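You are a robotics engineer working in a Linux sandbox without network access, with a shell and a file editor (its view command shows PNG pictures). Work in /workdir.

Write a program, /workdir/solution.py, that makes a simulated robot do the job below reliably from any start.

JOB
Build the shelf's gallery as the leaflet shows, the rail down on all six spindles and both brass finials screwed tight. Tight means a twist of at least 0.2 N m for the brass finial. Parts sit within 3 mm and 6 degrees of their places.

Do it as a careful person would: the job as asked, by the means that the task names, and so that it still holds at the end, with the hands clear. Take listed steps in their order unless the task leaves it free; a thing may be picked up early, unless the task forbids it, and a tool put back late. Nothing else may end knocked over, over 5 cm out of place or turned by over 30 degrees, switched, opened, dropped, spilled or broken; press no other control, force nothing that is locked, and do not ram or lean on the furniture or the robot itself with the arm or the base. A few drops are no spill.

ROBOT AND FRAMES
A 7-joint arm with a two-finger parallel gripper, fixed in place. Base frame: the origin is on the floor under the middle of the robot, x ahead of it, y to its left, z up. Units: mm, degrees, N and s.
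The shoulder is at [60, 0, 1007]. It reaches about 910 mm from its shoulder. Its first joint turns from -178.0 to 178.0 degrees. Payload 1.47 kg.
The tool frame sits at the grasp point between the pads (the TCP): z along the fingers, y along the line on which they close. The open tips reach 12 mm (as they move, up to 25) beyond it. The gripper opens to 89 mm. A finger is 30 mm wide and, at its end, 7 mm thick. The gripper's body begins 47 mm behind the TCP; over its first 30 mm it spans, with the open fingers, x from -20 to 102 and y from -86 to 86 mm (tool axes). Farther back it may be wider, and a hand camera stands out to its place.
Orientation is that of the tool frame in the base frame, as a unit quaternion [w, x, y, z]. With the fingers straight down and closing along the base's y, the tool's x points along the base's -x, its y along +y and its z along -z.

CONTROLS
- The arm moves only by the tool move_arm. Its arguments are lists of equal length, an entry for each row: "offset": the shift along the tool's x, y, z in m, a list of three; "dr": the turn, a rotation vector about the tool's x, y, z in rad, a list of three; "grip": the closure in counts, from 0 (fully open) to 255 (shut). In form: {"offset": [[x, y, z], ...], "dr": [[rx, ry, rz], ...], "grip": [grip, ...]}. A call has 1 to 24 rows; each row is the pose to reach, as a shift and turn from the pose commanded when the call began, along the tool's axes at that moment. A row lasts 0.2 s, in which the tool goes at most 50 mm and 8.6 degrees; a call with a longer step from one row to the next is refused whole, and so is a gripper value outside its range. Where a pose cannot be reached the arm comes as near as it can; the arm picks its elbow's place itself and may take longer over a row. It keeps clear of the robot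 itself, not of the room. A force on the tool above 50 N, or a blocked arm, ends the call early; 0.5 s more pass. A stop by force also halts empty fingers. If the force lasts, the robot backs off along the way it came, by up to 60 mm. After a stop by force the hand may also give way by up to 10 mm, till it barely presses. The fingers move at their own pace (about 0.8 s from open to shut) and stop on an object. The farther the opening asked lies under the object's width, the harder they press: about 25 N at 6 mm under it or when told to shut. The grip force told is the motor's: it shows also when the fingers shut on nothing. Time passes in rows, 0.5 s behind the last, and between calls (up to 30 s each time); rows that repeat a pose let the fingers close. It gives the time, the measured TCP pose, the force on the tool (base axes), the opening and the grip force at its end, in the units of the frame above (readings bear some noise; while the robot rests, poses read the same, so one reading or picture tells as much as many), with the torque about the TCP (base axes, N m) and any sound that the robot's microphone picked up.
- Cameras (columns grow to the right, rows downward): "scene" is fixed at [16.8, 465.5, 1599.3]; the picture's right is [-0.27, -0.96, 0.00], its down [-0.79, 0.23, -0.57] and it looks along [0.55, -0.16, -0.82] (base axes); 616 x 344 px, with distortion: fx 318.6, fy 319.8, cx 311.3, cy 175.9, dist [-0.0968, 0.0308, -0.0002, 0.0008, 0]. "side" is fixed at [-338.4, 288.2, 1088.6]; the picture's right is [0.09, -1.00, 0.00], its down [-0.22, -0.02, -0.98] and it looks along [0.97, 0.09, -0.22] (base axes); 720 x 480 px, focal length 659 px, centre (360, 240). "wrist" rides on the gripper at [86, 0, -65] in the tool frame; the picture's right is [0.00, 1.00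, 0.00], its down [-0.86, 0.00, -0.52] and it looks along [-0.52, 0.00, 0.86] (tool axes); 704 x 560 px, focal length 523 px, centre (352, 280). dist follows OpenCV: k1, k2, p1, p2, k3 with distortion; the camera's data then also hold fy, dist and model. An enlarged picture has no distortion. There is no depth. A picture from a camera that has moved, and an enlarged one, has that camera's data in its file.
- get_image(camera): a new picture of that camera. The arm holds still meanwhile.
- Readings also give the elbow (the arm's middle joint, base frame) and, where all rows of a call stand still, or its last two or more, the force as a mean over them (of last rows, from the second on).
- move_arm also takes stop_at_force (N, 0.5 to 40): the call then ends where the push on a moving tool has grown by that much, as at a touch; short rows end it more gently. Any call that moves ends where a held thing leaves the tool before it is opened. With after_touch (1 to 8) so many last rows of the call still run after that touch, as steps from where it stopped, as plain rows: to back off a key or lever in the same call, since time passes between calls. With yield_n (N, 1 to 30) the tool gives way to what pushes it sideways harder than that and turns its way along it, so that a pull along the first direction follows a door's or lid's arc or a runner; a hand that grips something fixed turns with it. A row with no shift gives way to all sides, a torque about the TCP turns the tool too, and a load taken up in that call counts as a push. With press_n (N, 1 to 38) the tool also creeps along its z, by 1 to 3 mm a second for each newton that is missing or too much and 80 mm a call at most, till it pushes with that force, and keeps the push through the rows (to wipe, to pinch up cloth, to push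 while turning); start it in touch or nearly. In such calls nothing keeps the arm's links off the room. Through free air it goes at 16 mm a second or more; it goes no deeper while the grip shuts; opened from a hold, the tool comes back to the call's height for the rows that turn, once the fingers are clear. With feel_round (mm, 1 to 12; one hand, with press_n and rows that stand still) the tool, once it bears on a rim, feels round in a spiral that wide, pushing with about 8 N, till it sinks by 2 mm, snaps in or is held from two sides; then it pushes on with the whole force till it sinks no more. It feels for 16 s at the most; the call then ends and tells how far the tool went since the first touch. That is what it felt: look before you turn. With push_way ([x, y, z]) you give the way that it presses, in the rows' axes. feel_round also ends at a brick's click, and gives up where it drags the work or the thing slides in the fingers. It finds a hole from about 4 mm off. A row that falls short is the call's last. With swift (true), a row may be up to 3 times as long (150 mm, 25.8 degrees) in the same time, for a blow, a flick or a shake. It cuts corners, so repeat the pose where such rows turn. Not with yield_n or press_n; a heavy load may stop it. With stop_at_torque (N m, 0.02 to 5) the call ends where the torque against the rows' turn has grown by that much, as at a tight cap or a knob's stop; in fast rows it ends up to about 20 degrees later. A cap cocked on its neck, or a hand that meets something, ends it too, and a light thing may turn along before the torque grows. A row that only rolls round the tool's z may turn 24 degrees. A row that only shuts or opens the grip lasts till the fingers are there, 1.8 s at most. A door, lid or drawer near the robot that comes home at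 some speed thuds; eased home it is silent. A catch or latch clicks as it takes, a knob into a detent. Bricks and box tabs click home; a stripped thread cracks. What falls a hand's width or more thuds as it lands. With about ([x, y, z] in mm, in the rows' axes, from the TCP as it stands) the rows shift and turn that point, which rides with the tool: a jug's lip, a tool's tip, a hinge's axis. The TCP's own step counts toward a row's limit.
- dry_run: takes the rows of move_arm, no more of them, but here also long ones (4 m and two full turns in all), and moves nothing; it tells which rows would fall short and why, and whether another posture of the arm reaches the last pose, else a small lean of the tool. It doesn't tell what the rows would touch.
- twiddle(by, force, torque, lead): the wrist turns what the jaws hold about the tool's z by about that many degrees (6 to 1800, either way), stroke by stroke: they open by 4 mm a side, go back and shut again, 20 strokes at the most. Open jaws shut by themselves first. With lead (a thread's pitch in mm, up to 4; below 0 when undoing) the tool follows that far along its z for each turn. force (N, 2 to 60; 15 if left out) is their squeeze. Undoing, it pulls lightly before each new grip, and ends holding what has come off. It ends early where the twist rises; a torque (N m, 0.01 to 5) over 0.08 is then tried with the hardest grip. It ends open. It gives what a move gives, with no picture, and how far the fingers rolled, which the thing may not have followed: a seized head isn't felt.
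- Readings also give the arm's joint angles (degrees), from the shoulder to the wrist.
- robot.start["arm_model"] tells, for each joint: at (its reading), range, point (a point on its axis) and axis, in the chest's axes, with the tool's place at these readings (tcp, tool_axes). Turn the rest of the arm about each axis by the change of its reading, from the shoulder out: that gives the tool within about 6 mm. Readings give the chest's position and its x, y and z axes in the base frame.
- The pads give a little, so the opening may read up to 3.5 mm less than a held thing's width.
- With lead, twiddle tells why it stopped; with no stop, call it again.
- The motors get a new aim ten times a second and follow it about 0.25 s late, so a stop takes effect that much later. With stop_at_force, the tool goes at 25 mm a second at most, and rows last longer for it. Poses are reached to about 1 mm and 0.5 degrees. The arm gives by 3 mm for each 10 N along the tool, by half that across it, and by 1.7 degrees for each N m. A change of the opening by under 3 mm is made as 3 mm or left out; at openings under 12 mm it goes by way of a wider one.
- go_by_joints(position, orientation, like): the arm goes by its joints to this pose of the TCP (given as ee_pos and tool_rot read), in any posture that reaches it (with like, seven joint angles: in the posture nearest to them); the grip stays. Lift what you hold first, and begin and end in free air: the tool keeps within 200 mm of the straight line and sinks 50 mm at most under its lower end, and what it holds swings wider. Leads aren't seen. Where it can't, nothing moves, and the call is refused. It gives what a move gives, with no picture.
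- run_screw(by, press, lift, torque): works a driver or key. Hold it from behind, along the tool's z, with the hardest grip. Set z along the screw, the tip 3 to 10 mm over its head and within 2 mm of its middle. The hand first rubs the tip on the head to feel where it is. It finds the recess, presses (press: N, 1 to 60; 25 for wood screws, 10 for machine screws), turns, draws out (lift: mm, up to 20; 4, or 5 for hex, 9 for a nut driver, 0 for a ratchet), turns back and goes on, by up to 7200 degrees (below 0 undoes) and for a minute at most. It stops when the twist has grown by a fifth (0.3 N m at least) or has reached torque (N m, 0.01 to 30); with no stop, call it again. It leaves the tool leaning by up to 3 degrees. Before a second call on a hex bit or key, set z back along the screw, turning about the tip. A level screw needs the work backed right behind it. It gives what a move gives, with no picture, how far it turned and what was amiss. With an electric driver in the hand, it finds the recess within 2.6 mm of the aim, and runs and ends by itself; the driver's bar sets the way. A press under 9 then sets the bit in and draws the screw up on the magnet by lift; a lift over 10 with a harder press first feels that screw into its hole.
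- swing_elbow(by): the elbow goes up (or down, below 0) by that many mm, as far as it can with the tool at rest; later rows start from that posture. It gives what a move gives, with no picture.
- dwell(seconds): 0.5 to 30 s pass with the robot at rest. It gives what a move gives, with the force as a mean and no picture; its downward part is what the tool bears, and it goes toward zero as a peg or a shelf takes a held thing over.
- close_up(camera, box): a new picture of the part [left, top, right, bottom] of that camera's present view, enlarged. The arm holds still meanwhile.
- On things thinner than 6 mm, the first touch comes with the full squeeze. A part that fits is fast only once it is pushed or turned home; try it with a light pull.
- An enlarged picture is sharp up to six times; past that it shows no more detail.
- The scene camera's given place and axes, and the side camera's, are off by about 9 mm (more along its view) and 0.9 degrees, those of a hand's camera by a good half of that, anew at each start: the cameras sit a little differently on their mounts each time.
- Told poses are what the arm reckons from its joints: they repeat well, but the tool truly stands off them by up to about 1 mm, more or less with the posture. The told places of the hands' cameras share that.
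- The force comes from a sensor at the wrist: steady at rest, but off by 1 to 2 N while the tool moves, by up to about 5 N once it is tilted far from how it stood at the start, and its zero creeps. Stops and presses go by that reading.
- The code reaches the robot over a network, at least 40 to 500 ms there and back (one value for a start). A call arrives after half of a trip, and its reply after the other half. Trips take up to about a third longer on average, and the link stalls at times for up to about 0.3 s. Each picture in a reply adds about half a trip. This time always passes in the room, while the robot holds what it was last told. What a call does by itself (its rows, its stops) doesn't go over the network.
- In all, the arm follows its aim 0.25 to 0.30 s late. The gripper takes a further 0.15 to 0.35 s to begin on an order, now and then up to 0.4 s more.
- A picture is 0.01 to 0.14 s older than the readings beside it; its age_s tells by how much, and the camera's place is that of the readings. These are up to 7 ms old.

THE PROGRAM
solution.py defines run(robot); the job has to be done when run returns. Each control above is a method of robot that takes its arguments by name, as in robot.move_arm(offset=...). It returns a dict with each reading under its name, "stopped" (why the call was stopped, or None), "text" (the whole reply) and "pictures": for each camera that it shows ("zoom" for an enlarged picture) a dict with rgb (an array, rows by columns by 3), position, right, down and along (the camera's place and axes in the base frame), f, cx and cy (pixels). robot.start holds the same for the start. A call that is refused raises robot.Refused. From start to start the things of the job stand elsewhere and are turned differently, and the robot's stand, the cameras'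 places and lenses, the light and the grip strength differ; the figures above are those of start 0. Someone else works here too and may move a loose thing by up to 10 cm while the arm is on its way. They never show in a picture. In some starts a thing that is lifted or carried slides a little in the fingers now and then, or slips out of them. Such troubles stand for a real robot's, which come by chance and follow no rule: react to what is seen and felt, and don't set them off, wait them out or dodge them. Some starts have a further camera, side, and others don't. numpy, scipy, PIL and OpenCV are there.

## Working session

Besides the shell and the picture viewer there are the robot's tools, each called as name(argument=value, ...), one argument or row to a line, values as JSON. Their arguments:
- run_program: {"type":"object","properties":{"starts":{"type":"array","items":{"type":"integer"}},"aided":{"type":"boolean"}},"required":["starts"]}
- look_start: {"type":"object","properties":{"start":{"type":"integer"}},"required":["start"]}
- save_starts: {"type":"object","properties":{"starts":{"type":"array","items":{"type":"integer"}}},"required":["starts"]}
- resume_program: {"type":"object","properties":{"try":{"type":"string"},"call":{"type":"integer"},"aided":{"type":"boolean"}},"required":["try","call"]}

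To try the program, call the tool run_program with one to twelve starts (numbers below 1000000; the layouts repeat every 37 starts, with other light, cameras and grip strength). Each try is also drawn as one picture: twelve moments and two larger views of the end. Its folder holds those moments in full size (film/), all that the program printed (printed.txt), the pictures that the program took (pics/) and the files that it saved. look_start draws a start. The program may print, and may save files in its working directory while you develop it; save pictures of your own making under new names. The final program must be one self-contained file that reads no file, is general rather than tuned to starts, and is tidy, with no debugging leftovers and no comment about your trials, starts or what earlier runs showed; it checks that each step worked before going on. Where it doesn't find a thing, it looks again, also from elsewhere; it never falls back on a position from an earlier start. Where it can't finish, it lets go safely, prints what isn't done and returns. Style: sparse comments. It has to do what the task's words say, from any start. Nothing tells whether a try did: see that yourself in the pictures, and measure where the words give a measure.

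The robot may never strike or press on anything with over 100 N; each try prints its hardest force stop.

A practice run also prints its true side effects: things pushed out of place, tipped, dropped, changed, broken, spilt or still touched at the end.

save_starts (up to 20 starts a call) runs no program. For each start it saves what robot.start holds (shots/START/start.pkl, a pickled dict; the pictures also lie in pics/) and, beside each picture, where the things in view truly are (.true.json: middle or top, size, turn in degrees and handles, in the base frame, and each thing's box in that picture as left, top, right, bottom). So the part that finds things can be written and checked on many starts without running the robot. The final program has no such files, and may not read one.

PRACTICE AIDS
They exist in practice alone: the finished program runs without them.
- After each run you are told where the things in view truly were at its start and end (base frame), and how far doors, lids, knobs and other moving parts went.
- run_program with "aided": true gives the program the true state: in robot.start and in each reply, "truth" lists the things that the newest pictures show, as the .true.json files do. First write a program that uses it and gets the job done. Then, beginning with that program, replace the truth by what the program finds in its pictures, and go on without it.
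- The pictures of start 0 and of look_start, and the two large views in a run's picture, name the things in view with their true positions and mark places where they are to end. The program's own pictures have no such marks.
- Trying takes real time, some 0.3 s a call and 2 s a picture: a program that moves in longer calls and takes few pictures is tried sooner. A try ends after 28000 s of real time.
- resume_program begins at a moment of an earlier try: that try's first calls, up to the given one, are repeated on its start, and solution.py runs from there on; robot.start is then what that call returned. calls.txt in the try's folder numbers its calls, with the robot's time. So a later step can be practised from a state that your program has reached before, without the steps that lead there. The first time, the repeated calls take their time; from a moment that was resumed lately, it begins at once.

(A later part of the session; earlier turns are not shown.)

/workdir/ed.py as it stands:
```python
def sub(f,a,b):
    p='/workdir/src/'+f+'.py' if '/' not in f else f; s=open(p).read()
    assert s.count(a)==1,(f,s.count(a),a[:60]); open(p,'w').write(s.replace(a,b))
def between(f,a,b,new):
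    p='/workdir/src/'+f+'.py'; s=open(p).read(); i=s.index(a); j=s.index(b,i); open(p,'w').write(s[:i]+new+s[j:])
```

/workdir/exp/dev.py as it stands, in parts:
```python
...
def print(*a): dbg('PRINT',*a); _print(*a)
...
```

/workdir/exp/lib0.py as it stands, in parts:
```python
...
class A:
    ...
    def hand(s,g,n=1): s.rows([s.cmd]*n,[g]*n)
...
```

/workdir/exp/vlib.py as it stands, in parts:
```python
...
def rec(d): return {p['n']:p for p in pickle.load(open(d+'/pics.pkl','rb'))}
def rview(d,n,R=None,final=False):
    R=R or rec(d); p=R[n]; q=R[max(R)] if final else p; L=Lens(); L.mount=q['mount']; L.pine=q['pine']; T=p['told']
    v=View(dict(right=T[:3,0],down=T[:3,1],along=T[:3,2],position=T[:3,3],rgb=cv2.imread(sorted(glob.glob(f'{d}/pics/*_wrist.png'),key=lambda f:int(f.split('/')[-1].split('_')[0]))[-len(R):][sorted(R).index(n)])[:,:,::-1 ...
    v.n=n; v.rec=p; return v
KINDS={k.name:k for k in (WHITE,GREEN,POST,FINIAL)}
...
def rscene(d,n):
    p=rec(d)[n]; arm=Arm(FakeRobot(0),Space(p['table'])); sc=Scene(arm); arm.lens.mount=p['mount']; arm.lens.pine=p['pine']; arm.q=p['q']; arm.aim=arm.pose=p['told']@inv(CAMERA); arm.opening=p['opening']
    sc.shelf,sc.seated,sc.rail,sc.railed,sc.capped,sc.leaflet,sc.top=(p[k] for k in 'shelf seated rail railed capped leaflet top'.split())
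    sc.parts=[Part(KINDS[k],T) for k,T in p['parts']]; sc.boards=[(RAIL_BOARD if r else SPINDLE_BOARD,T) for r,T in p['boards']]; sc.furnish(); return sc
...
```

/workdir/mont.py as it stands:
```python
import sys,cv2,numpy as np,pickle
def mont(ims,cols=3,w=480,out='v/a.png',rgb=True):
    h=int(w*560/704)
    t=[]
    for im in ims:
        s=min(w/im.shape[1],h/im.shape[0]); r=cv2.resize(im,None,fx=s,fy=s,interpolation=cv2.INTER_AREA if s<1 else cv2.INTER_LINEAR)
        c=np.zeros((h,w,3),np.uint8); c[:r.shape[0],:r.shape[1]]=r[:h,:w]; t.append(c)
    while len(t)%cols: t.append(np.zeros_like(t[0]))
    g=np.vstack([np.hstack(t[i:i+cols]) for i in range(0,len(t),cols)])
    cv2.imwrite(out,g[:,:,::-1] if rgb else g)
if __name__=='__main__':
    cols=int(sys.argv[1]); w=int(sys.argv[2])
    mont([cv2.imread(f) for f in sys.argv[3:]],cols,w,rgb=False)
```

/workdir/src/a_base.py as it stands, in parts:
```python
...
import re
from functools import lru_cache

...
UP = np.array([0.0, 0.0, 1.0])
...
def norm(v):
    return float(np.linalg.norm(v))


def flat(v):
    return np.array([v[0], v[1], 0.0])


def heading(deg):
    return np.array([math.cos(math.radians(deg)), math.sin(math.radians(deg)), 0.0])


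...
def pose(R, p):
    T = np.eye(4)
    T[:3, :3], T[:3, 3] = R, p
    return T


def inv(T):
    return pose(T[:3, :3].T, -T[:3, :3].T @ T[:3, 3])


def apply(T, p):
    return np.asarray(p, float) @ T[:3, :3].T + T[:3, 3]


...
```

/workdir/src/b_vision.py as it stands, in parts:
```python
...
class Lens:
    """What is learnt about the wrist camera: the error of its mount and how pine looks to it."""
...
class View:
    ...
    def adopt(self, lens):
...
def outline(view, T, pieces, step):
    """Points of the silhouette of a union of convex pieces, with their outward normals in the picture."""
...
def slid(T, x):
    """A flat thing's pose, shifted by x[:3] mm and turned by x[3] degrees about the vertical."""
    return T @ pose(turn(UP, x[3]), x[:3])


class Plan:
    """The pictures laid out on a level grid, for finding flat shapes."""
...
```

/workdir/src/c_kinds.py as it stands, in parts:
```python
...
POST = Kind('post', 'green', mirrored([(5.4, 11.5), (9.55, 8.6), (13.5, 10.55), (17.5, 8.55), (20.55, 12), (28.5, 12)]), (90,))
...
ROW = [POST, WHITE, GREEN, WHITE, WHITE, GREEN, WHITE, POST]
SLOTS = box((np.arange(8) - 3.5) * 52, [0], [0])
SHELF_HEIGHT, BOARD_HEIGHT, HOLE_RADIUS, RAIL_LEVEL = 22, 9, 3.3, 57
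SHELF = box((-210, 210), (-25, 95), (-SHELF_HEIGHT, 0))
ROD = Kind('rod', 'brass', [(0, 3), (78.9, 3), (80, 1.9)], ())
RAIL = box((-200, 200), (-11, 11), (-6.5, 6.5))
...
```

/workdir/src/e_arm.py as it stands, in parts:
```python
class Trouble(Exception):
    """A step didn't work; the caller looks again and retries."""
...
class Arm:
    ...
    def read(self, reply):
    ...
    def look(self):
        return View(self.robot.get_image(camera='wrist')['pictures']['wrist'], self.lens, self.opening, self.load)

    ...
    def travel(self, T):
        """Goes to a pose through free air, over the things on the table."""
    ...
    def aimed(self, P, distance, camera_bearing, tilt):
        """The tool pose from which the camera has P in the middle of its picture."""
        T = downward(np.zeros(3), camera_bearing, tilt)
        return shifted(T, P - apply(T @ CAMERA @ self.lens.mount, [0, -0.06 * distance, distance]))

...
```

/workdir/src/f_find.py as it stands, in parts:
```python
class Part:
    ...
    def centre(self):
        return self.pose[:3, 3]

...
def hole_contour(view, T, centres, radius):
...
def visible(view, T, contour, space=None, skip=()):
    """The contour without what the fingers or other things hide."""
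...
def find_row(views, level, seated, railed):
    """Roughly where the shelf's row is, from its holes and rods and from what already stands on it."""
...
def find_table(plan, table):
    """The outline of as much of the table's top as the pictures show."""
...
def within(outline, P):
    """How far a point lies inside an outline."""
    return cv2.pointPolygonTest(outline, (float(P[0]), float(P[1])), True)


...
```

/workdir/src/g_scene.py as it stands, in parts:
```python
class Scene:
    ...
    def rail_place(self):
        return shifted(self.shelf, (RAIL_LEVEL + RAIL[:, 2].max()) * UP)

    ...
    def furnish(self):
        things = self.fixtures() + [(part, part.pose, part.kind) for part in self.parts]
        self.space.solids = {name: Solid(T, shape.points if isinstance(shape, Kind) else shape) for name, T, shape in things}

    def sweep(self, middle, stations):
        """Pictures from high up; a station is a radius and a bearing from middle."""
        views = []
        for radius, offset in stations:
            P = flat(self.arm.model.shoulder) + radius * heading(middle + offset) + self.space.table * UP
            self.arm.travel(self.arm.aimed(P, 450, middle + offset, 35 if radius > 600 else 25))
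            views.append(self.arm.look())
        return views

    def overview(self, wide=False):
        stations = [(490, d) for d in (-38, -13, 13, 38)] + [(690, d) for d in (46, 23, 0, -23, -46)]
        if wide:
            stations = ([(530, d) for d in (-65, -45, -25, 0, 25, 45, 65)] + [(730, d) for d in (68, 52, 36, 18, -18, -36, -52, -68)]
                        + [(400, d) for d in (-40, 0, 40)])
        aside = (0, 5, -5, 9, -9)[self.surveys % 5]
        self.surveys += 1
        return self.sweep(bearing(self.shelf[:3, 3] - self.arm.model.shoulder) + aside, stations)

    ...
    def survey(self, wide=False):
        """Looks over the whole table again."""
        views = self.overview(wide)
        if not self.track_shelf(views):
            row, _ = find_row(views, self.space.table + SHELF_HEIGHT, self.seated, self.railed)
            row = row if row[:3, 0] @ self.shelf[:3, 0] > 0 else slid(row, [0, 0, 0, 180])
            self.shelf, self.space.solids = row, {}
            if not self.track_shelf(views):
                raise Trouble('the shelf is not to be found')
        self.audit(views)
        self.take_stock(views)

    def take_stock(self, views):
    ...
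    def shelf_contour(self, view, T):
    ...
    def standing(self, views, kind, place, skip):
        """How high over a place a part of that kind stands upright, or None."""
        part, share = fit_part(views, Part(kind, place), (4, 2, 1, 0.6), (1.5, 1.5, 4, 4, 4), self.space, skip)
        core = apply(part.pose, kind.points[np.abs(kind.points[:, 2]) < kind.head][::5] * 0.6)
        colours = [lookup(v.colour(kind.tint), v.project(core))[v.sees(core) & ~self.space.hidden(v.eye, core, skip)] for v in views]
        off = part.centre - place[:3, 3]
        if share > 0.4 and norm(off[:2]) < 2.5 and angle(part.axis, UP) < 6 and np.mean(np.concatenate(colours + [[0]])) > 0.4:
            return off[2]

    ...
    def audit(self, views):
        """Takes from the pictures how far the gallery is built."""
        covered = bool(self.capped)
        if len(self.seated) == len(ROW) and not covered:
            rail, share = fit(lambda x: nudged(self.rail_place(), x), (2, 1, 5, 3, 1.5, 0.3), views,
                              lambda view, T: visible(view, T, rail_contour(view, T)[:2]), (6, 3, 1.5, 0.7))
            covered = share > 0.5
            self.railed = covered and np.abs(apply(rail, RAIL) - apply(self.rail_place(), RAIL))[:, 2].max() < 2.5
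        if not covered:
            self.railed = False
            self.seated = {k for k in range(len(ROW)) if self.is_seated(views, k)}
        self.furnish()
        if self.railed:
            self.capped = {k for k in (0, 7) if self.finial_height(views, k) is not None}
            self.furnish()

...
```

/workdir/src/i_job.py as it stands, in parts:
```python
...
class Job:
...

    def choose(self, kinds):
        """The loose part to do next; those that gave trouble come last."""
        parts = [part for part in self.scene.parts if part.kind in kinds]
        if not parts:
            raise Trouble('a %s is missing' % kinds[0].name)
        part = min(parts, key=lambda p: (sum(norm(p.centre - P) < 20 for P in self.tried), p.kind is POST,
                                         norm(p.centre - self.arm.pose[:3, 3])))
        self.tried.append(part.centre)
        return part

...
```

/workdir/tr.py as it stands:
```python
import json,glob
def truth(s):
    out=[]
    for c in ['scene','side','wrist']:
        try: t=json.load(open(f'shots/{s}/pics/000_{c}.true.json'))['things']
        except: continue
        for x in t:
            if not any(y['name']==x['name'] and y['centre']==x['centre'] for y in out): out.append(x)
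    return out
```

run_program(
  starts=[107,114,128,130,138,145,148,151],
  aided=true,
)

```text
start 107: the program ran to its end; ended at 81 s after 39 calls; force stops 0; side effects: none; picture: runs/033_start107/film.png
truly, at the start (base frame, mm): pine shelf board middle [535.0, 313.0, 791.0], turned -59.0 degrees; white gallery spindle middle [199.0, 485.0, 787.0], turned -46.0 degrees; green gallery spindle middle [248.0, 435.0, 787.0], turned -46.0 degrees; white gallery spindle middle [242.0, 527.0, 787.0], turned -46.0 degrees; gallery post middle [403.0, 553.0, 768.0], turned 39.0 degrees; white gallery spindle middle [632.0, -6.0, 787.0], turned -49.0 degrees; green gallery spindle middle [679.0, -58.0, 787.0], turned -49.0 degrees; white gallery spindle middle [677.0, 34.0, 787.0], turned -49.0 degrees; gallery post middle [770.0, 130.0, 768.0], turned -27.0 degrees; gallery rail middle [389.0, 174.0, 763.0], turned -43.0 degrees; brass finial middle [134.0, 464.0, 754.0], turned -136.0 degrees; brass finial middle [631.0, -65.0, 761.0], turned -73.0 degrees; baluster board middle [697.0, 4.0, 749.0], turned -49.0 degrees; rail board middle [389.0, 174.0, 748.0], turned -43.0 degrees
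truly, at the end (base frame, mm): pine shelf board middle [535.0, 313.0, 791.0], turned -59.0 degrees; white gallery spindle middle [199.0, 485.0, 787.0], turned -46.0 degrees; green gallery spindle middle [248.0, 435.0, 787.0], turned -46.0 degrees; white gallery spindle middle [242.0, 527.0, 787.0], turned -46.0 degrees; gallery post middle [403.0, 553.0, 768.0], turned 39.0 degrees; white gallery spindle middle [632.0, -6.0, 787.0], turned -49.0 degrees; green gallery spindle middle [679.0, -58.0, 787.0], turned -49.0 degrees; white gallery spindle middle [677.0, 34.0, 787.0], turned -49.0 degrees; gallery post middle [770.0, 130.0, 768.0], turned -27.0 degrees; gallery rail middle [389.0, 174.0, 763.0], turned -43.0 degrees; brass finial middle [134.0, 464.0, 754.0], turned -136.0 degrees; brass finial middle [631.0, -65.0, 761.0], turned -73.0 degrees; rail board middle [389.0, 174.0, 748.0], turned -43.0 degrees; baluster board middle [697.0, 4.0, 749.0], turned -49.0 degrees

start 114: the program ran to its end; ended at 90 s after 39 calls; force stops 0; side effects: none; picture: runs/033_start114/film.png
truly, at the start (base frame, mm): pine shelf board middle [451.0, 250.0, 791.0], turned -44.0 degrees; white gallery spindle middle [162.0, 453.0, 787.0], turned -45.0 degrees; green gallery spindle middle [212.0, 403.0, 787.0], turned -45.0 degrees; white gallery spindle middle [205.0, 495.0, 787.0], turned -45.0 degrees; gallery post middle [188.0, 565.0, 768.0], turned 41.0 degrees; white gallery spindle middle [619.0, -39.0, 787.0], turned -37.0 degrees; green gallery spindle middle [674.0, -81.0, 787.0], turned -37.0 degrees; white gallery spindle middle [655.0, 9.0, 787.0], turned -37.0 degrees; gallery post middle [770.0, 106.0, 768.0], turned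 129.0 degrees; gallery rail middle [361.0, 136.0, 763.0], turned -49.0 degrees; brass finial middle [266.0, 598.0, 752.0], turned 59.0 degrees; brass finial middle [730.0, 149.0, 752.0], turned 99.0 degrees; rail board middle [361.0, 136.0, 748.0], turned -49.0 degrees; shelf leaflet middle [588.0, 533.0, 873.0], turned -60.0 degrees
truly, at the end (base frame, mm): pine shelf board middle [451.0, 250.0, 791.0], turned -44.0 degrees; white gallery spindle middle [162.0, 453.0, 787.0], turned -45.0 degrees; green gallery spindle middle [212.0, 403.0, 787.0], turned -45.0 degrees; white gallery spindle middle [205.0, 495.0, 787.0], turned -45.0 degrees; gallery post middle [188.0, 565.0, 768.0], turned 41.0 degrees; white gallery spindle middle [619.0, -39.0, 787.0], turned -37.0 degrees; green gallery spindle middle [674.0, -81.0, 787.0], turned -37.0 degrees; white gallery spindle middle [655.0, 9.0, 787.0], turned -37.0 degrees; gallery post middle [770.0, 106.0, 768.0], turned 129.0 degrees; gallery rail middle [361.0, 136.0, 763.0], turned -49.0 degrees; brass finial middle [266.0, 598.0, 752.0], turned 59.0 degrees; brass finial middle [730.0, 149.0, 752.0], turned 99.0 degrees; rail board middle [361.0, 136.0, 748.0], turned -49.0 degrees; baluster board middle [680.0, -16.0, 749.0], turned -37.0 degrees

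start 128: the program ran to its end; ended at 87 s after 41 calls; force stops 0; side effects: none; picture: runs/033_start128/film.png
truly, at the start (base frame, mm): pine shelf board middle [537.0, 465.0, 791.0], turned -53.0 degrees; white gallery spindle middle [174.0, 586.0, 787.0], turned -45.0 degrees; green gallery spindle middle [224.0, 537.0, 787.0], turned -45.0 degrees; white gallery spindle middle [216.0, 629.0, 787.0], turned -45.0 degrees; gallery post middle [194.0, 716.0, 768.0], turned 86.0 degrees; white gallery spindle middle [668.0, 188.0, 787.0], turned -64.0 degrees; green gallery spindle middle [698.0, 125.0, 787.0], turned -64.0 degrees; white gallery spindle middle [722.0, 214.0, 787.0], turned -64.0 degrees; gallery post middle [652.0, 119.0, 777.0], turned -141.0 degrees; gallery rail middle [390.0, 321.0, 763.0], turned -50.0 degrees; brass finial middle [233.0, 749.0, 752.0], turned -61.0 degrees; brass finial middle [836.0, 176.0, 761.0], turned -160.0 degrees; rail board middle [390.0, 321.0, 748.0], turned -50.0 degrees
truly, at the end (base frame, mm): pine shelf board middle [537.0, 465.0, 791.0], turned -53.0 degrees; white gallery spindle middle [174.0, 586.0, 787.0], turned -45.0 degrees; green gallery spindle middle [224.0, 537.0, 787.0], turned -45.0 degrees; white gallery spindle middle [216.0, 629.0, 787.0], turned -45.0 degrees; gallery post middle [194.0, 716.0, 768.0], turned 86.0 degrees; white gallery spindle middle [668.0, 188.0, 787.0], turned -64.0 degrees; green gallery spindle middle [698.0, 125.0, 787.0], turned -64.0 degrees; white gallery spindle middle [722.0, 214.0, 787.0], turned -64.0 degrees; gallery post middle [652.0, 119.0, 777.0], turned -141.0 degrees; gallery rail middle [390.0, 321.0, 763.0],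 turned -50.0 degrees; brass finial middle [233.0, 749.0, 752.0], turned -61.0 degrees; brass finial middle [836.0, 176.0, 761.0], turned -160.0 degrees; rail board middle [390.0, 321.0, 748.0], turned -50.0 degrees; baluster board middle [733.0, 180.0, 749.0], turned -64.0 degrees

start 130: the program ran to its end; ended at 84 s after 39 calls; force stops 0; side effects: none; picture: runs/033_start130/film.png
truly, at the start (base frame, mm): pine shelf board middle [442.0, 373.0, 791.0], turned -44.0 degrees; white gallery spindle middle [161.0, 643.0, 787.0], turned -47.0 degrees; green gallery spindle middle [210.0, 592.0, 787.0], turned -47.0 degrees; white gallery spindle middle [205.0, 684.0, 787.0], turned -47.0 degrees; gallery post middle [154.0, 592.0, 777.0], turned 115.0 degrees; white gallery spindle middle [572.0, 89.0, 787.0], turned -41.0 degrees; green gallery spindle middle [625.0, 43.0, 787.0], turned -41.0 degrees; white gallery spindle middle [612.0, 134.0, 787.0], turned -41.0 degrees; gallery post middle [677.0, 150.0, 777.0], turned -47.0 degrees; gallery rail middle [399.0, 261.0, 746.0], turned -50.0 degrees; brass finial middle [216.0, 521.0, 754.0], turned -35.0 degrees; brass finial middle [766.0, 188.0, 752.0], turned -67.0 degrees; rail board middle [326.0, 275.0, 748.0], turned -50.0 degrees; spindle board middle [225.0, 655.0, 749.0], turned -47.0 degrees
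truly, at the end (base frame, mm): pine shelf board middle [442.0, 373.0, 791.0], turned -44.0 degrees; white gallery spindle middle [161.0, 643.0, 787.0], turned -47.0 degrees; green gallery spindle middle [210.0, 592.0, 787.0], turned -47.0 degrees; white gallery spindle middle [205.0, 684.0, 787.0], turned -47.0 degrees; gallery post middle [154.0, 592.0, 777.0], turned 115.0 degrees; white gallery spindle middle [572.0, 89.0, 787.0], turned -41.0 degrees; green gallery spindle middle [625.0, 43.0, 787.0], turned -41.0 degrees; white gallery spindle middle [612.0, 134.0, 787.0], turned -41.0 degrees; gallery post middle [677.0, 150.0, 777.0], turned -47.0 degrees; gallery rail middle [399.0, 261.0, 746.0], turned -50.0 degrees; brass finial middle [216.0, 521.0, 754.0], turned -35.0 degrees; brass finial middle [766.0, 188.0, 752.0], turned -67.0 degrees; baluster board middle [635.0, 107.0, 749.0], turned -41.0 degrees; rail board middle [326.0, 275.0, 748.0], turned -50.0 degrees

start 138: the program ran to its end; ended at 76 s after 39 calls; force stops 0; side effects: none; picture: runs/033_start138/film.png
truly, at the start (base frame, mm): pine shelf board middle [461.0, 324.0, 791.0], turned -49.0 degrees; white gallery spindle middle [173.0, 611.0, 787.0], turned -59.0 degrees; green gallery spindle middle [209.0, 551.0, 787.0], turned -59.0 degrees; white gallery spindle middle [225.0, 642.0, 787.0], turned -59.0 degrees; gallery post middle [303.0, 629.0, 777.0], turned -80.0 degrees; white gallery spindle middle [719.0, 84.0, 787.0], turned -12.0 degrees; green gallery spindle middle [787.0, 70.0, 787.0], turned -12.0 degrees; white gallery spindle middle [731.0, 143.0, 787.0], turned -12.0 degrees; gallery post middle [607.0, -34.0, 768.0], turned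 76.0 degrees; gallery rail middle [277.0, 321.0, 761.0], turned -43.0 degrees; brass finial middle [64.0, 495.0, 752.0], turned -125.0 degrees; brass finial middle [540.0, 54.0, 752.0], turned 76.0 degrees; rail board middle [369.0, 218.0, 748.0], turned -46.0 degrees; spindle board middle [239.0, 609.0, 749.0], turned -59.0 degrees
truly, at the end (base frame, mm): pine shelf board middle [461.0, 324.0, 791.0], turned -49.0 degrees; white gallery spindle middle [173.0, 611.0, 787.0], turned -59.0 degrees; green gallery spindle middle [209.0, 551.0, 787.0], turned -59.0 degrees; white gallery spindle middle [225.0, 642.0, 787.0], turned -59.0 degrees; gallery post middle [303.0, 629.0, 777.0], turned -80.0 degrees; white gallery spindle middle [719.0, 84.0, 787.0], turned -12.0 degrees; green gallery spindle middle [787.0, 70.0, 787.0], turned -12.0 degrees; white gallery spindle middle [731.0, 143.0, 787.0], turned -12.0 degrees; gallery post middle [607.0, -34.0, 768.0], turned 76.0 degrees; gallery rail middle [277.0, 321.0, 761.0], turned -43.0 degrees; brass finial middle [64.0, 495.0, 752.0], turned -125.0 degrees; brass finial middle [540.0, 54.0, 752.0], turned 76.0 degrees; spindle board middle [239.0, 609.0, 749.0], turned -59.0 degrees; rail board middle [369.0, 218.0, 748.0], turned -46.0 degrees

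start 145: the program ran to its end; ended at 83 s after 39 calls; force stops 0; side effects: none; picture: runs/033_start145/film.png
truly, at the start (base frame, mm): pine shelf board middle [471.0, 455.0, 791.0], turned -44.0 degrees; white gallery spindle middle [127.0, 598.0, 787.0], turned -38.0 degrees; green gallery spindle middle [183.0, 555.0, 787.0], turned -38.0 degrees; white gallery spindle middle [164.0, 646.0, 787.0], turned -38.0 degrees; gallery post middle [163.0, 745.0, 768.0], turned -146.0 degrees; white gallery spindle middle [695.0, 233.0, 787.0], turned -52.0 degrees; green gallery spindle middle [738.0, 178.0, 787.0], turned -52.0 degrees; white gallery spindle middle [742.0, 270.0, 787.0], turned -52.0 degrees; gallery post middle [782.0, 197.0, 777.0], turned -4.0 degrees; gallery rail middle [413.0, 255.0, 761.0], turned 117.0 degrees; brass finial middle [290.0, 651.0, 761.0], turned -93.0 degrees; brass finial middle [654.0, 181.0, 752.0], turned -6.0 degrees; rail board middle [378.0, 279.0, 748.0], turned -46.0 degrees; spindle board middle [189.0, 620.0, 749.0], turned -38.0 degrees
truly, at the end (base frame, mm): pine shelf board middle [471.0, 455.0, 791.0], turned -44.0 degrees; white gallery spindle middle [127.0, 598.0, 787.0], turned -38.0 degrees; green gallery spindle middle [183.0, 555.0, 787.0], turned -38.0 degrees; white gallery spindle middle [164.0, 646.0, 787.0], turned -38.0 degrees; gallery post middle [163.0, 745.0, 768.0], turned -146.0 degrees; white gallery spindle middle [695.0, 233.0, 787.0], turned -52.0 degrees; green gallery spindle middle [738.0, 178.0, 787.0], turned -52.0 degrees; white gallery spindle middle [742.0, 270.0, 787.0], turned -52.0 degrees; gallery post middle [782.0, 197.0, 777.0],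 turned -4.0 degrees; gallery rail middle [413.0, 255.0, 761.0], turned 117.0 degrees; brass finial middle [290.0, 651.0, 761.0], turned -93.0 degrees; brass finial middle [654.0, 181.0, 752.0], turned -6.0 degrees; rail board middle [378.0, 279.0, 748.0], turned -46.0 degrees; baluster board middle [760.0, 239.0, 749.0], turned -52.0 degrees

start 148: the program ran to its end; ended at 79 s after 44 calls; force stops 0; side effects: none; picture: runs/033_start148/film.png
truly, at the start (base frame, mm): pine shelf board middle [580.0, 386.0, 791.0], turned -45.0 degrees; white gallery spindle middle [268.0, 559.0, 787.0], turned -45.0 degrees; green gallery spindle middle [318.0, 509.0, 787.0], turned -45.0 degrees; white gallery spindle middle [311.0, 601.0, 787.0], turned -45.0 degrees; gallery post middle [310.0, 421.0, 768.0], turned 59.0 degrees; white gallery spindle middle [706.0, 105.0, 787.0], turned -55.0 degrees; green gallery spindle middle [746.0, 48.0, 787.0], turned -55.0 degrees; white gallery spindle middle [755.0, 139.0, 787.0], turned -55.0 degrees; gallery post middle [872.0, 215.0, 768.0], turned -155.0 degrees; gallery rail middle [506.0, 295.0, 746.0], turned -43.0 degrees; brass finial middle [374.0, 607.0, 761.0], turned -121.0 degrees; brass finial middle [792.0, 47.0, 761.0], turned 118.0 degrees; rail board middle [496.0, 235.0, 748.0], turned -45.0 degrees; spindle board middle [332.0, 573.0, 749.0], turned -45.0 degrees
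truly, at the end (base frame, mm): pine shelf board middle [580.0, 386.0, 791.0], turned -45.0 degrees; white gallery spindle middle [268.0, 559.0, 787.0], turned -45.0 degrees; green gallery spindle middle [318.0, 509.0, 787.0], turned -45.0 degrees; white gallery spindle middle [311.0, 601.0, 787.0], turned -45.0 degrees; gallery post middle [310.0, 421.0, 768.0], turned 59.0 degrees; white gallery spindle middle [706.0, 105.0, 787.0], turned -55.0 degrees; green gallery spindle middle [746.0, 48.0, 787.0], turned -55.0 degrees; white gallery spindle middle [755.0, 139.0, 787.0], turned -55.0 degrees; gallery post middle [872.0, 215.0, 768.0], turned -155.0 degrees; gallery rail middle [506.0, 295.0, 746.0], turned -43.0 degrees; brass finial middle [374.0, 607.0, 761.0], turned -121.0 degrees; brass finial middle [792.0, 47.0, 761.0], turned 118.0 degrees; rail board middle [496.0, 235.0, 748.0], turned -45.0 degrees; baluster board middle [771.0, 108.0, 749.0], turned -55.0 degrees

start 151: the program ran to its end; ended at 83 s after 41 calls; force stops 0; side effects: none; picture: runs/033_start151/film.png
truly, at the start (base frame, mm): pine shelf board middle [451.0, 250.0, 791.0], turned -44.0 degrees; white gallery spindle middle [162.0, 453.0, 787.0], turned -45.0 degrees; green gallery spindle middle [212.0, 403.0, 787.0], turned -45.0 degrees; white gallery spindle middle [205.0, 495.0, 787.0], turned -45.0 degrees; gallery post middle [188.0, 565.0, 768.0], turned 41.0 degrees; white gallery spindle middle [619.0, -39.0, 787.0], turned -37.0 degrees; green gallery spindle middle [674.0, -81.0, 787.0], turned -37.0 degrees; white gallery spindle middle [655.0, 9.0, 787.0], turned -37.0 degrees; gallery post middle [770.0, 106.0, 768.0], turned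 129.0 degrees; gallery rail middle [361.0, 136.0, 763.0], turned -49.0 degrees; brass finial middle [266.0, 598.0, 752.0], turned 59.0 degrees; brass finial middle [730.0, 149.0, 752.0], turned 99.0 degrees; spindle board middle [226.0, 467.0, 749.0], turned -45.0 degrees; shelf leaflet middle [588.0, 533.0, 873.0], turned -60.0 degrees
truly, at the end (base frame, mm): pine shelf board middle [451.0, 250.0, 791.0], turned -44.0 degrees; white gallery spindle middle [162.0, 453.0, 787.0], turned -45.0 degrees; green gallery spindle middle [212.0, 403.0, 787.0], turned -45.0 degrees; white gallery spindle middle [205.0, 495.0, 787.0], turned -45.0 degrees; gallery post middle [188.0, 565.0, 768.0], turned 41.0 degrees; white gallery spindle middle [619.0, -39.0, 787.0], turned -37.0 degrees; green gallery spindle middle [674.0, -81.0, 787.0], turned -37.0 degrees; white gallery spindle middle [655.0, 9.0, 787.0], turned -37.0 degrees; gallery post middle [770.0, 106.0, 768.0], turned 129.0 degrees; gallery rail middle [361.0, 136.0, 763.0], turned -49.0 degrees; brass finial middle [266.0, 598.0, 752.0], turned 59.0 degrees; brass finial middle [730.0, 149.0, 752.0], turned 99.0 degrees; rail board middle [361.0, 136.0, 748.0], turned -49.0 degrees; baluster board middle [680.0, -16.0, 749.0], turned -37.0 degrees
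```

```bash
cd /workdir
cat > exp/stock.py <<'E'
# re-run the first survey offline on recorded runs and compare with the truth
exec(open('exp/vlib.py').read())
def first(d):
    R=rec(d); ns=sorted(R); k=[i for i,n in enumerate(ns) if R[n]['top'] is not None][0]
    p=R[ns[k]]; tr={}
    for n in ns[:k]:
        for t in R[n]['truth'] or []: tr.setdefault((t['name'],round(t['centre'][0]/20),round(t['centre'][1]/20)),t)
    return R,ns[k-14:k-5],ns[k],list(tr.values())
def compare(parts,boards,top,tr):
    out=[]; used=set()
    for t in tr:
        c=np.array(t['centre'])
        if 'board' in t['name'] and 'pine' not in t['name']:
            e=min([norm((T[:3,3]-c)[:2]) for _,T in boards],default=999)
            if e>6: out.append('%s off %.0f'%(t['name'],e))
        elif any(k in t['name'] for k in ('spindle','post','finial')):
            m=[p for p in parts if norm(p.centre-c)<8 and p.kind.name.split()[-1] in t['name']]
            used|={id(p) for p in m}
            if not m: out.append('MISS %s %s'%(t['name'],c))
    return 'top %s '%np.linalg.norm(np.diff(top,axis=0),axis=1)[:2].round()+'; '.join(out+['EXTRA %s %s'%(p.kind.name,p.centre.round()) for p in parts if id(p) not in used])
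if __name__=='__main__':
  for d in [x for a in sys.argv[2:] for x in sorted(glob.glob('runs/'+a))]:
    try: R,ns,n,tr=first(d)
    except IndexError: print(d,'no survey'); continue
    sc=rscene(d,n)
    if sys.argv[1]!='rec':
        V=[rview(d,m,R,True) for m in ns]; sc.top=find_table(Plan(V,sc.space.table),sc.space.table)
        if sys.argv[1]=='all': sc.parts=[]
        else: sc.find_loose=lambda v:None
        sc.take_stock(V)
    print(d[5:],compare(sc.parts,sc.boards,sc.top,tr),flush=True)
E
python3 exp/stock.py rec '033_*' '029_*'; grep -H "PRINT\|LACKS" runs/033*/log.txt | cut -c6-80 | tr '\n' ' '
```

```text
033_start107 top [1198.  642.] EXTRA white spindle [ 788. -256.  784.]
033_start114 top [1193.  684.] EXTRA white spindle [105. 738. 790.]
033_start128 top [1210.  532.] EXTRA post [993.  79. 760.]; EXTRA white spindle [ 796. -123.  785.]
033_start130 top [1214.  638.] 
033_start138 top [1200.  603.] 
033_start145 top [1197.  594.] 
033_start148 top [1207.  506.] 
033_start151 top [1199.  688.] 
029_start39 top [1195.  596.] EXTRA post [967. 132. 788.]
029_start40 top [1195.  686.] 
029_start41 top [1193.  603.] 
029_start42 top [717. 566.] MISS white gallery spindle [603.  81. 787.]; MISS green gallery spindle [648.  28. 787.]; MISS white gallery spindle [648. 120. 787.]; MISS gallery post [839. 113. 768.]; MISS brass finial [734. 127. 761.]; rail board off 359; baluster board off 662
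029_start43 top [1195.  626.] 
029_start45 top [1197.  571.] EXTRA post [996.  82. 758.]; EXTRA white spindle [ 799. -119.  784.]
029_start46 top [1195.  679.] EXTRA white spindle [109. 742. 790.]
029_start47 top [1201.  643.] 
029_start48 top [1184.  575.] 
029_start50 top [1199.  556.] EXTRA green spindle [993. 145. 757.]
029_start51 top [1200.  573.] 
029_start52 top [1200.  623.] 
033_start107/log.txt:LACKS False 033_start114/log.txt:LACKS False 033_start128/log.txt:LACKS False 033_start130/log.txt:LACKS False 033_start138/log.txt:LACKS False 033_start145/log.txt:LACKS False 033_start148/log.txt:LACKS False 033_start151/log.txt:LACKS False 
```

```bash
cd /workdir && W=260 ./lg 029_start48 | sed -n '312,362p' | grep -v "^route" | cut -c1-330; echo; W=420 ./lg 029_start45 | sed -n '274,298p' | grep -v "^route"
```

```text
> screw 0
#421 twiddle  {'by': 1080, 'force': 15, 'torque': 0.3, 'lead': 1} p [628.1 300.  869.1] F [-0.3 -0.4 -0.3] w 37.6  mean force: [-0.51, -0.37, -0.41] ft_torque: [0.06, -0.04, 0.01] fingers rolled: 1080.0 strokes: 7
#422 twiddle  {'by': 1080, 'force': 15, 'torque': 0.3, 'lead': 1} p [627.7 299.3 868.4] F [ 0.   0.1 -0.3] w 36.8  mean force: [0.06, -0.05, -0.11] ft_torque: [-0.03, 0.02, 0.01] fingers rolled: 890.0 strokes: 6
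#423 twiddle  {'by': 1080, 'force': 15, 'torque': 0.3, 'lead': 1} p [627.8 299.5 867.1] F [-0.6 -0.1 -0.4] w 37.6 the twist at the wrist rose to the torque asked for mean force: [-0.56, -0.02, -0.43] ft_torque: [0.01, -0.09, 0.01] fingers rolled: 554.0 str
#424 4  p [627.6 299.7 922.1] F [-0.7 -0.2 -0.3] w 37.6 
< track_shelf True share 0.80 d [-2.45  2.41  0.51] r [ 0.    0.   -0.56] [426, 428] 
standing finial None share 0.49 d [ 4.45 -0.25 -1.49] r [-3.54  0.13 -0.  ] [426, 428]
! screw the finial is not tight
! cap_next the finial is not tight
PRINT looking again: the finial is not tight
> put_away
> survey
< track_shelf True share 0.56 d [ 1.01  0.81 -0.5 ] r [ 0.    0.   -0.03] [430, 432, 434] 
standing finial None share 0.75 d [ 4.86 -0.93 -1.62] r [ 0.7  -0.06 -0.  ] [430, 432, 434]
standing finial None share 0.75 d [ 3.94 -0.52 -2.98] r [ 1.6   0.02 -0.  ] [430, 432, 434]
< audit None seated [0, 1, 2, 3, 4, 5, 6, 7] railed True capped set() 
< take_stock None table 739.3 rail None boards 3 leaflet True parts  18s
> survey
REFUSED go_by_joints it found no way there; nothing moved [ 94.56 -15.3   21.41 118.45   7.87  50.98  -5.  ] [-180.91  442.23 1102.06] [ 91.7 -14.2   6.2 118.6   1.8  50.6  -0.5]
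REFUSED go_by_joints it found no way there; nothing moved [ 94.56 -15.3   21.41 118.45   7.87  50.98  -5.  ] [-180.91  442.23 1102.06] [ 95.6 -14.5  11.7 118.5   3.9  50.9  -2.4]
#460 4  p [-180.3  442.8 1102.3] F [-0.5 -1.6 -0.8] w 37.6 
REFUSED go_by_joints it found no way there; nothing moved [ 91.45   8.29  31.91 102.19  -8.27  35.93   6.  ] [-274.27  546.93 1091.95] [108.2 -14.2   9.3 118.4   2.9  50.8  -1.6]
REFUSED go_by_joints it found no way there; nothing moved [ 99.83  -2.95  20.6  110.29  -2.68  43.36   2.2 ] [-227.66  497.69 1094.3 ] [108.2 -14.2   9.3 118.4   2.9  50.8  -1.6]
#462 3  p [-218.9  488.5 1095.9] F [-0.4 -1.3 -1.2] w 37.6 
! survey the arm was stopped: fell short
PRINT looking again: the arm was stopped: fell short
> put_away
> survey
< track_shelf True share 0.52 d [-1.27 -0.09  0.04] r [ 0.    0.   -0.01] [464, 466, 468] 
< audit None seated [0, 1, 2, 3, 4, 5, 6, 7] railed False capped set() 
< fit_rail (T[492.4 422.2 822.8] z[-0.01 -0.01  1.  ] 0.62)  8s
< take_stock None table 739.3 rail T[492.4 422.2 822.8] z[-0.01 -0.01  1.  ] boards 3 leaflet True parts  27s
> survey
< track_shelf False share 0.44 d [-1.59  0.33 -0.86] r [0.   0.   0.01] [482, 484, 486] 
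< track_shelf False share 0.03 d [ 1.34 -0.07  0.05] r [ 0.    0.   -0.03] [482, 484, 486] 
! survey the shelf is not to be found
PRINT looking again: the shelf is not to be found
> put_away
> survey
< track_shelf False share 0.04 d [0.57 0.06 0.02] r [ 0.    0.   -0.42] [518, 520, 522] 
< track_shelf False share 0.03 d [ 1.73  0.23 -0.  ] r [0.   0.   0.14] [518, 520, 522] 
! survey the shelf is not to be found
PRINT looking again: the shelf is not to be found
> put_away
> survey
< track_shelf False share 0.02 d [0.52 0.75 0.01] r [0.   0.   0.61] [536, 538, 540] 
< track_shelf False share 0.05 d [1.25 0.36 0.02] r [ 0.    0.   -0.06] [536, 538, 540] 
! survey the shelf is not to be found
PRINT looking again: the shelf is not to be found
> put_away
> survey

> survey
< track_shelf True share 0.66 d [-1.74  0.28  0.15] r [ 0.    0.   -0.01] [368, 370, 372] 
standing finial None share 0.79 d [-4.66  0.15 -2.71] r [ 0.69 -0.32  0.  ] [368, 370, 372]
< audit None seated [0, 1, 2, 3, 4, 5, 6, 7] railed True capped set() 
< take_stock None table 739.0 rail None boards 3 leaflet True parts white spindle@[ 798.5 -119.2  783.6]/1 finial@[193.  714.3 752.4]/76 7s
> survey
REFUSED go_by_joints it found no way there; nothing moved [ 94.13 -16.83  21.98 121.78   9.55  49.14  -7.  ] [-179.76  434.   1089.14] [ 89.3 -15.5   8.5 121.8   3.5  48.8  -2.6]
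REFUSED go_by_joints it found no way there; nothing moved [ 94.13 -16.83  21.98 121.78   9.55  49.14  -7.  ] [-179.76  434.   1089.14] [ 93.3 -15.9  13.8 121.6   5.6  49.2  -4.1]
#398 4  p [-179.2  434.1 1089.2] F [-1.  -1.1 -0.6] w 37.6 
REFUSED go_by_joints it found no way there; nothing moved [ 90.41   7.63  33.08 105.33  -7.56  33.39   5.  ] [-276.09  539.4  1077.91] [ 97.5 -16.4  19.  121.7   7.9  49.2  -5.9]
REFUSED go_by_joints it found no way there; nothing moved [ 93.95  -4.38  26.04 113.52   0.17  41.3   -0.45] [-225.51  490.33 1082.34] [ 97.5 -16.4  19.  121.7   7.9  49.2  -5.9]
#400 3  p [-217.4  481.2 1083.9] F [-0.6 -1.  -0.6] w 37.2 
! survey the arm was stopped: fell short
PRINT looking again: the arm was stopped: fell short
> put_away
> survey
< track_shelf True share 0.74 d [-4.88  0.1  -0.21] r [ 0.    0.   -0.01] [402, 404, 406] 
standing finial -1.94 share 0.73 d [ 0.23 -0.07 -1.94] r [ 0.39 -0.15  0.  ] [402, 404, 406]
< audit None seated [0, 1, 2, 3, 4, 5, 6, 7] railed True capped {7} 
< take_stock None table 739.0 rail None boards 3 leaflet True parts white spindle@[ 798.5 -119.2  783.6]/1 finial@[192.9 714.6 751.3]/74 6s
> resume_screwing 7
< track_shelf True share 0.66 d [ 0.28 -0.15 -0.12] r [0. 0. 0.] [420, 422, 424] 
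standing finial -2.76 share 0.76 d [ 0.17 -0.03 -2.76] r [ 0.52  0.36 -0.  ] [420, 422, 424]
< audit None seated [0, 1, 2, 3, 4, 5, 6, 7] railed True capped {7} 
standing finial -2.76 share 0.76 d [ 0.17 -0.03 -2.76] r [ 0.52  0.36 -0.  ] [420, 422, 424]
```

```bash
cd /workdir && python3 - <<'E'
from ed import *
between('g_scene','    def shelf_contour(self, view, T):','    def standing(',"""    def shelf_contour(self, view, T):
        \"\"\"The shelf's top with its free holes and rods; once the rail is on, what stands under it as well.\"\"\"
        free = [SLOTS[k] for k in range(1, 7) if k not in self.seated]
        contour = [(*outline(view, T, [SHELF[1::2]], 5), 'pine'), hole_contour(view, T, free, HOLE_RADIUS)]
        for k in {0, 7} - self.capped:
            foot = RAIL_LEVEL + 13 if self.railed else RAIL_LEVEL if k in self.seated else 0
            points, normals = outline(view, T, [p + SLOTS[k] for p in ROD.pieces], 2)
            contour.append((points[points[:, 2] > foot + 1], normals[points[:, 2] > foot + 1], 'brass'))
        contour = visible(view, T, contour, self.space, ['shelf', ('rod', 0), ('rod', 7)])
        for k, kind in enumerate(ROW if self.railed else ()):
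            part = (*outline(view, T, [p + SLOTS[k] - kind.foot * UP for p in kind.rough], 4), kind.tint)
            contour += visible(view, T, [part], self.space, ['shelf', ('rod', k), ('seated', k)])
        return contour

    def track_shelf(self, views):
        \"\"\"Refines the shelf's pose; False if it isn't near where it was.\"\"\"
        start = pose(self.shelf[:3, :3], [*self.shelf[:2, 3], self.space.table + SHELF_HEIGHT])
        T, share = fit(lambda x: slid(start, x), (3, 3, 0.5, 0.7), views, self.shelf_contour, (4, 2, 1, 0.7))
        found = share > (0.4 if self.railed else 0.5)
        if found:
            self.shelf = T
            self.furnish()
        return found

""")
E
cat > exp/trk.py <<'E'
exec(open('exp/vlib.py').read())
import re as _re
_f=fit; L=[0]
def fit(*a):
    r=_f(*a); L[0]=r[1]; return r
for d in [x for a in sys.argv[1:] for x in sorted(glob.glob('runs/'+a))]:
    R=rec(d); out=[]; t0=time.time()
    for m in _re.finditer(r'track_shelf (\w+) share ([\d.]+) .*\[([\d, ]+)\]',open(d+'/log.txt').read()):
        ns=[int(x) for x in m[3].split(',')]; p=R[ns[0]]
        if not p['railed']: continue
        al=sorted(R); 
        if len(ns)==3: ns=al[al.index(ns[0]):][:4]
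        sc=rscene(d,ns[0]); V=[]
        for n in ns:
            v=rview(d,n,R)
            if p['hold'] is not None: v.hand.append(apply(p['hold'],KINDS[p['kind']].points)); L_=Lens(); L_.mount,L_.pine=p['mount'],p['pine']; v.adopt(L_)
            V.append(v)
        tr=[np.array(t['centre']) for n in al[al.index(ns[0]):][:3] for t in R[n]['truth'] if any(k in t['name'] for k in ('gallery spindle','post')) and abs(t['centre'][2]-790)<2]
        def err(S):
            loc=apply(inv(S),np.array(tr)); return np.mean([(l-SLOTS[np.abs(SLOTS[:,0]-l[0]).argmin()])[:2] for l in loc],0)
        nxt=[n for n in al if n>ns[-1]]; old=err(R[nxt[0]]['shelf']) if nxt else [0,0]
        sc.track_shelf(V); e=err(sc.shelf); out.append('%d:%.1f,%.1f/%s>%.1f,%.1f/%.2f'%(len(ns),*old,m[2][1:],*e,L[0]))
    print(d[5:],' '.join(out[:9]),'%.0fs'%(time.time()-t0),flush=True)
E
python3 exp/trk.py 029_start48 029_start45 029_start40 029_start43 029_start47 029_start51 025_start7
```

```text
029_start48 4:-0.5,-2.5/.60>0.4,-2.2/0.50 1:1.2,-0.7/.90>1.0,-0.6/0.72 2:-0.1,-2.7/.95>-0.1,-2.8/0.87 1:1.6,-0.8/.80>1.6,-0.7/0.71 2:5.1,-2.6/.80>-0.6,-2.6/0.66 4:5.1,-2.6/.56>-0.5,-3.8/0.53 4:4.1,-3.4/.52>-1.0,-3.6/0.46 2s
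029_start45 4:0.5,0.8/.72>0.9,0.7/0.64 1:-2.6,-0.0/.94>-2.5,-0.7/0.75 2:-6.0,1.0/.84>-3.0,1.0/0.72 4:-6.0,1.0/.66>0.9,0.3/0.71 4:-4.3,0.7/.74>0.9,0.5/0.64 4:0.3,0.7/.66>0.6,0.6/0.67 2:0.5,2.9/.69>0.5,0.3/0.77 1:-0.2,-0.1/.96>0.1,0.3/0.65 2:0.0,0.0/.71>0.3,0.3/0.74 2s
029_start40 4:-0.8,-0.7/.61>-0.9,-0.6/0.61 1:-0.0,-1.1/.98>-0.0,-1.3/0.72 2:-0.9,-0.2/.93>-1.0,-0.3/0.78 1:0.5,-0.9/.90>0.2,-1.1/0.72 2:0.0,0.0/.97>-1.2,-0.6/0.73 1s
029_start43 4:0.3,-0.2/.60>0.0,-0.1/0.64 1:1.1,-0.4/.00>1.0,-0.4/0.83 2:0.3,0.1/.00>0.2,0.1/0.81 1:0.3,-0.7/.94>0.1,-0.4/0.80 2:0.0,0.0/.00>0.2,-0.0/0.78 1s
029_start47 4:1.0,-3.0/.48>0.7,-2.4/0.40 1:0.1,-1.7/.83>0.2,-1.6/0.76 2:0.7,-2.3/.99>0.7,-2.4/0.71 1:-0.9,-3.3/.86>-0.9,-3.4/0.71 2:0.0,0.0/.99>-0.0,-3.0/0.69 1s
029_start51 4:0.8,-0.4/.60>1.1,-0.4/0.62 1:0.0,-1.2/.94>0.1,-1.1/0.75 2:0.7,-0.2/.81>0.7,-0.6/0.73 1:0.1,-1.1/.95>0.5,-0.0/0.68 2:0.0,0.0/.94>0.8,0.3/0.77 1s
025_start7 4:-0.7,0.6/.78>-1.2,0.6/0.68 4:-0.7,0.6/.79>-1.0,0.3/0.73 4:-0.8,0.3/.75>-0.9,0.1/0.68 1:0.1,1.1/.94>0.0,1.4/0.63 2:-0.6,0.2/.97>-0.8,0.4/0.77 4:-0.6,0.2/.78>-1.0,-0.2/0.72 1:-1.5,0.6/.86>-1.8,0.3/0.73 2:0.0,0.0/.97>-1.2,0.4/0.79 2s
```

```bash
cd /workdir && python3 - <<'E'
from ed import *
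between('g_scene','        start = pose(self.shelf[:3, :3], [*self.shelf[:2, 3]','    def standing(',"""        start = pose(self.shelf[:3, :3], [*self.shelf[:2, 3], self.space.table + SHELF_HEIGHT])
        best, most = None, 0.3
        for along in (0, 5, -5):
            T, share = fit(lambda x: slid(start, x + [along, 0, 0, 0]), (3, 3, 0.5, 0.7), views, self.shelf_contour, (4, 2, 1, 0.7))
            if share > most:
                best, most = T, share + 0.04
        if best is not None:
            self.shelf = best
            self.furnish()
        return best is not None

""")
sub('g_scene',"norm(off[:2]) < 2.5 and angle","norm(off[:2]) < 5 and angle")
sub('g_scene',"np.abs(apply(rail, RAIL) - apply(self.rail_place(), RAIL))[:, 2].max() < 2.5","(apply(rail, RAIL) - apply(self.rail_place(), RAIL))[:, 2].max() < 3")
between('g_scene','        if not self.track_shelf(views):\n            row, _ = find_row','        self.audit(views)\n        self.take_stock',"""        if not self.track_shelf(views):
            before = self.shelf
            row, _ = find_row(views, self.space.table + SHELF_HEIGHT, self.seated, self.railed)
            self.shelf, self.space.solids = row if row[:3, 0] @ before[:3, 0] > 0 else slid(row, [0, 0, 0, 180]), {}
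            if not self.track_shelf(views):
                self.shelf = before
                self.furnish()
                raise Trouble('the shelf is not to be found')
""")
between('g_scene','    def sweep(self','    def overview',"""    def sweep(self, middle, stations):
        \"\"\"Pictures from high up, wherever the arm can go; a station is a radius and a bearing from middle.\"\"\"
        views = []
        for radius, offset in stations:
            P = flat(self.arm.model.shoulder) + radius * heading(middle + offset) + self.space.table * UP
            if self.top is None or within(self.top, P) > -40:
                with suppress(Trouble):
                    self.arm.travel(self.arm.aimed(P, 450, middle + offset, 35 if radius > 600 else 25))
                views.append(self.arm.look())
        return views

""")
sub('a_base',"from functools import lru_cache","from contextlib import suppress\nfrom functools import lru_cache")
between('i_job','    def choose(self, kinds):','        self.tried.append',"""    def choose(self, kinds):
        \"\"\"The loose part to do next; last come those that gave trouble, and those at the table's edge, which may be marks on the floor.\"\"\"
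        parts = [part for part in self.scene.parts if part.kind in kinds]
        if not parts:
            raise Trouble('a %s is missing' % kinds[0].name)
        part = min(parts, key=lambda p: (sum(norm(p.centre - P) < 20 for P in self.tried), p.kind is POST,
                                         norm(p.centre - self.arm.pose[:3, 3]) - 20 * min(within(self.scene.top, p.centre), 50)))
""")
E
python3 exp/trk.py 029_start45 029_start47 029_start50;  W=150 ./lg 029_start50 | sed -n '108,148p' | grep -v "^route\|sf': 15\|#[0-9]* 1  p" | sed "s/'push_way[^]]*]//"
```

```text
029_start45 4:0.5,0.8/.72>0.9,0.7/0.64 1:-2.6,-0.0/.94>-2.5,-0.7/0.72 2:-6.0,1.0/.84>0.3,1.0/0.89 4:-6.0,1.0/.66>0.9,0.3/0.71 4:-4.3,0.7/.74>0.9,0.5/0.65 4:0.3,0.7/.66>0.6,0.6/0.67 2:0.5,2.9/.69>0.5,0.3/0.77 1:-0.2,-0.1/.96>0.1,0.3/0.16 2:0.0,0.0/.71>0.3,0.3/0.74 7s
029_start47 4:1.0,-3.0/.48>0.6,-2.6/0.40 1:0.1,-1.7/.83>0.2,-1.6/0.75 2:0.7,-2.3/.99>0.7,-2.4/0.71 1:-0.9,-3.3/.86>-0.9,-3.4/0.71 2:0.0,0.0/.99>-0.0,-3.0/0.69 3s
029_start50 4:-0.2,-2.5/.52>-0.0,-2.2/0.48 1:-0.1,-3.0/.75>-0.1,-2.0/0.19 2:-0.9,-1.4/.90>-1.0,-1.3/0.70 1:1.7,-2.8/.82>1.5,-2.3/0.73 2:0.0,0.0/.97>-0.1,-2.0/0.75 3s
#165 17 {'sf': 4.0} p [717.6 179.7 804. ] F [ 0.2 -0.4  0.3] w 30.0 
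#166 2  p [717.6 179.7 804.1] F [ 0.3 -0.5  0.5] w 15.6 
#167 8  p [717.1 179.2 859. ] F [ 0.4 -0.4 -0.2] w 15.6 
< measure_hold True share 0.77 d [ 4.17 -0.73 -3.55] r 2.2 v170 
< track_shelf True share 0.86 d [ 0.24 -0.7   0.83] r [0.   0.   0.29] [170] 
< measure_hold False share 0.83 d [-0.14 -0.08  0.13] r -0.1 v172 
< track_shelf True share 0.88 d [0.31 0.25 0.65] r [ 0.    0.   -0.02] [172] 
#174 10 {'sf': 3} p [446.2 340.7 814.9] F [ 0.1 -0.4  0.3] w 15.6 
#175 6 {'sf': 5} p [446.3 340.7 814.4] F [ 0.1 -0.3  0.2] w 15.6 stopped in row 3: TOUCH
< measure_hold False share 0.82 d [-0.03 -0.01  0.07] r -1.1 v178 
< track_shelf True share 0.92 d [-0.16  0.22  0.56] r [ 0.    0.   -0.03] [178] 
#180 10 {'sf': 3} p [446.5 340.7 814.8] F [ 0.3 -0.3  0.8] w 15.6 
#181 6 {'sf': 5} p [446.4 340.7 814.8] F [ 0.  -0.6  0.7] w 15.6 stopped in row 4: TOUCH
< measure_hold False share 0.82 d [-0.02 -0.03  0.05] r -1.0 v184 
< track_shelf True share 0.91 d [-0.16 -0.14  0.58] r [0.   0.   0.01] [184] 
#186 10 {'sf': 3} p [445.9 340.4 814.5] F [ 0.2 -0.2  0.8] w 15.6 
#187 6 {'sf': 5} p [445.8 340.3 814.5] F [ 0.2 -0.5  1. ] w 15.6 stopped in row 3: TOUCH
< measure_hold False share 0.83 d [-0.07  0.02  0.14] r -0.3 v190 
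< track_shelf True share 0.91 d [0.03 0.07 0.67] r [ 0.    0.   -0.02] [190] 
#192 10 {'sf': 3} p [445.9 340.7 814.3] F [ 0.4 -0.3  1.7] w 15.6 
#193 6 {'sf': 5} p [445.7 340.6 814.3] F [ 0.2 -0.7  1. ] w 15.6 stopped in row 3: TOUCH
! seat_next the green spindle does not go in
PRINT looking again: the green spindle does not go in
> put_away
#195 15 {'sf': 4} p [445.5 340.5 906.6] F [ 0.1 -0.6  0.5] w 15.6 
#199 14 {'sf': 2.5} p [568.9  46.1 792.4] F [ 0.  -0.5  1.2] w 15.6 stopped in row 14: TOUCH
< land -3.89  8s
#200 2  p [568.9  46.2 792.4] F [ 0.1 -0.4  0.5] w 23.2 
#201 13 {'sf': 8} p [568.7  45.1 847.3] F [ 0.2 -0.5  0.4] w 23.2 
> survey
```

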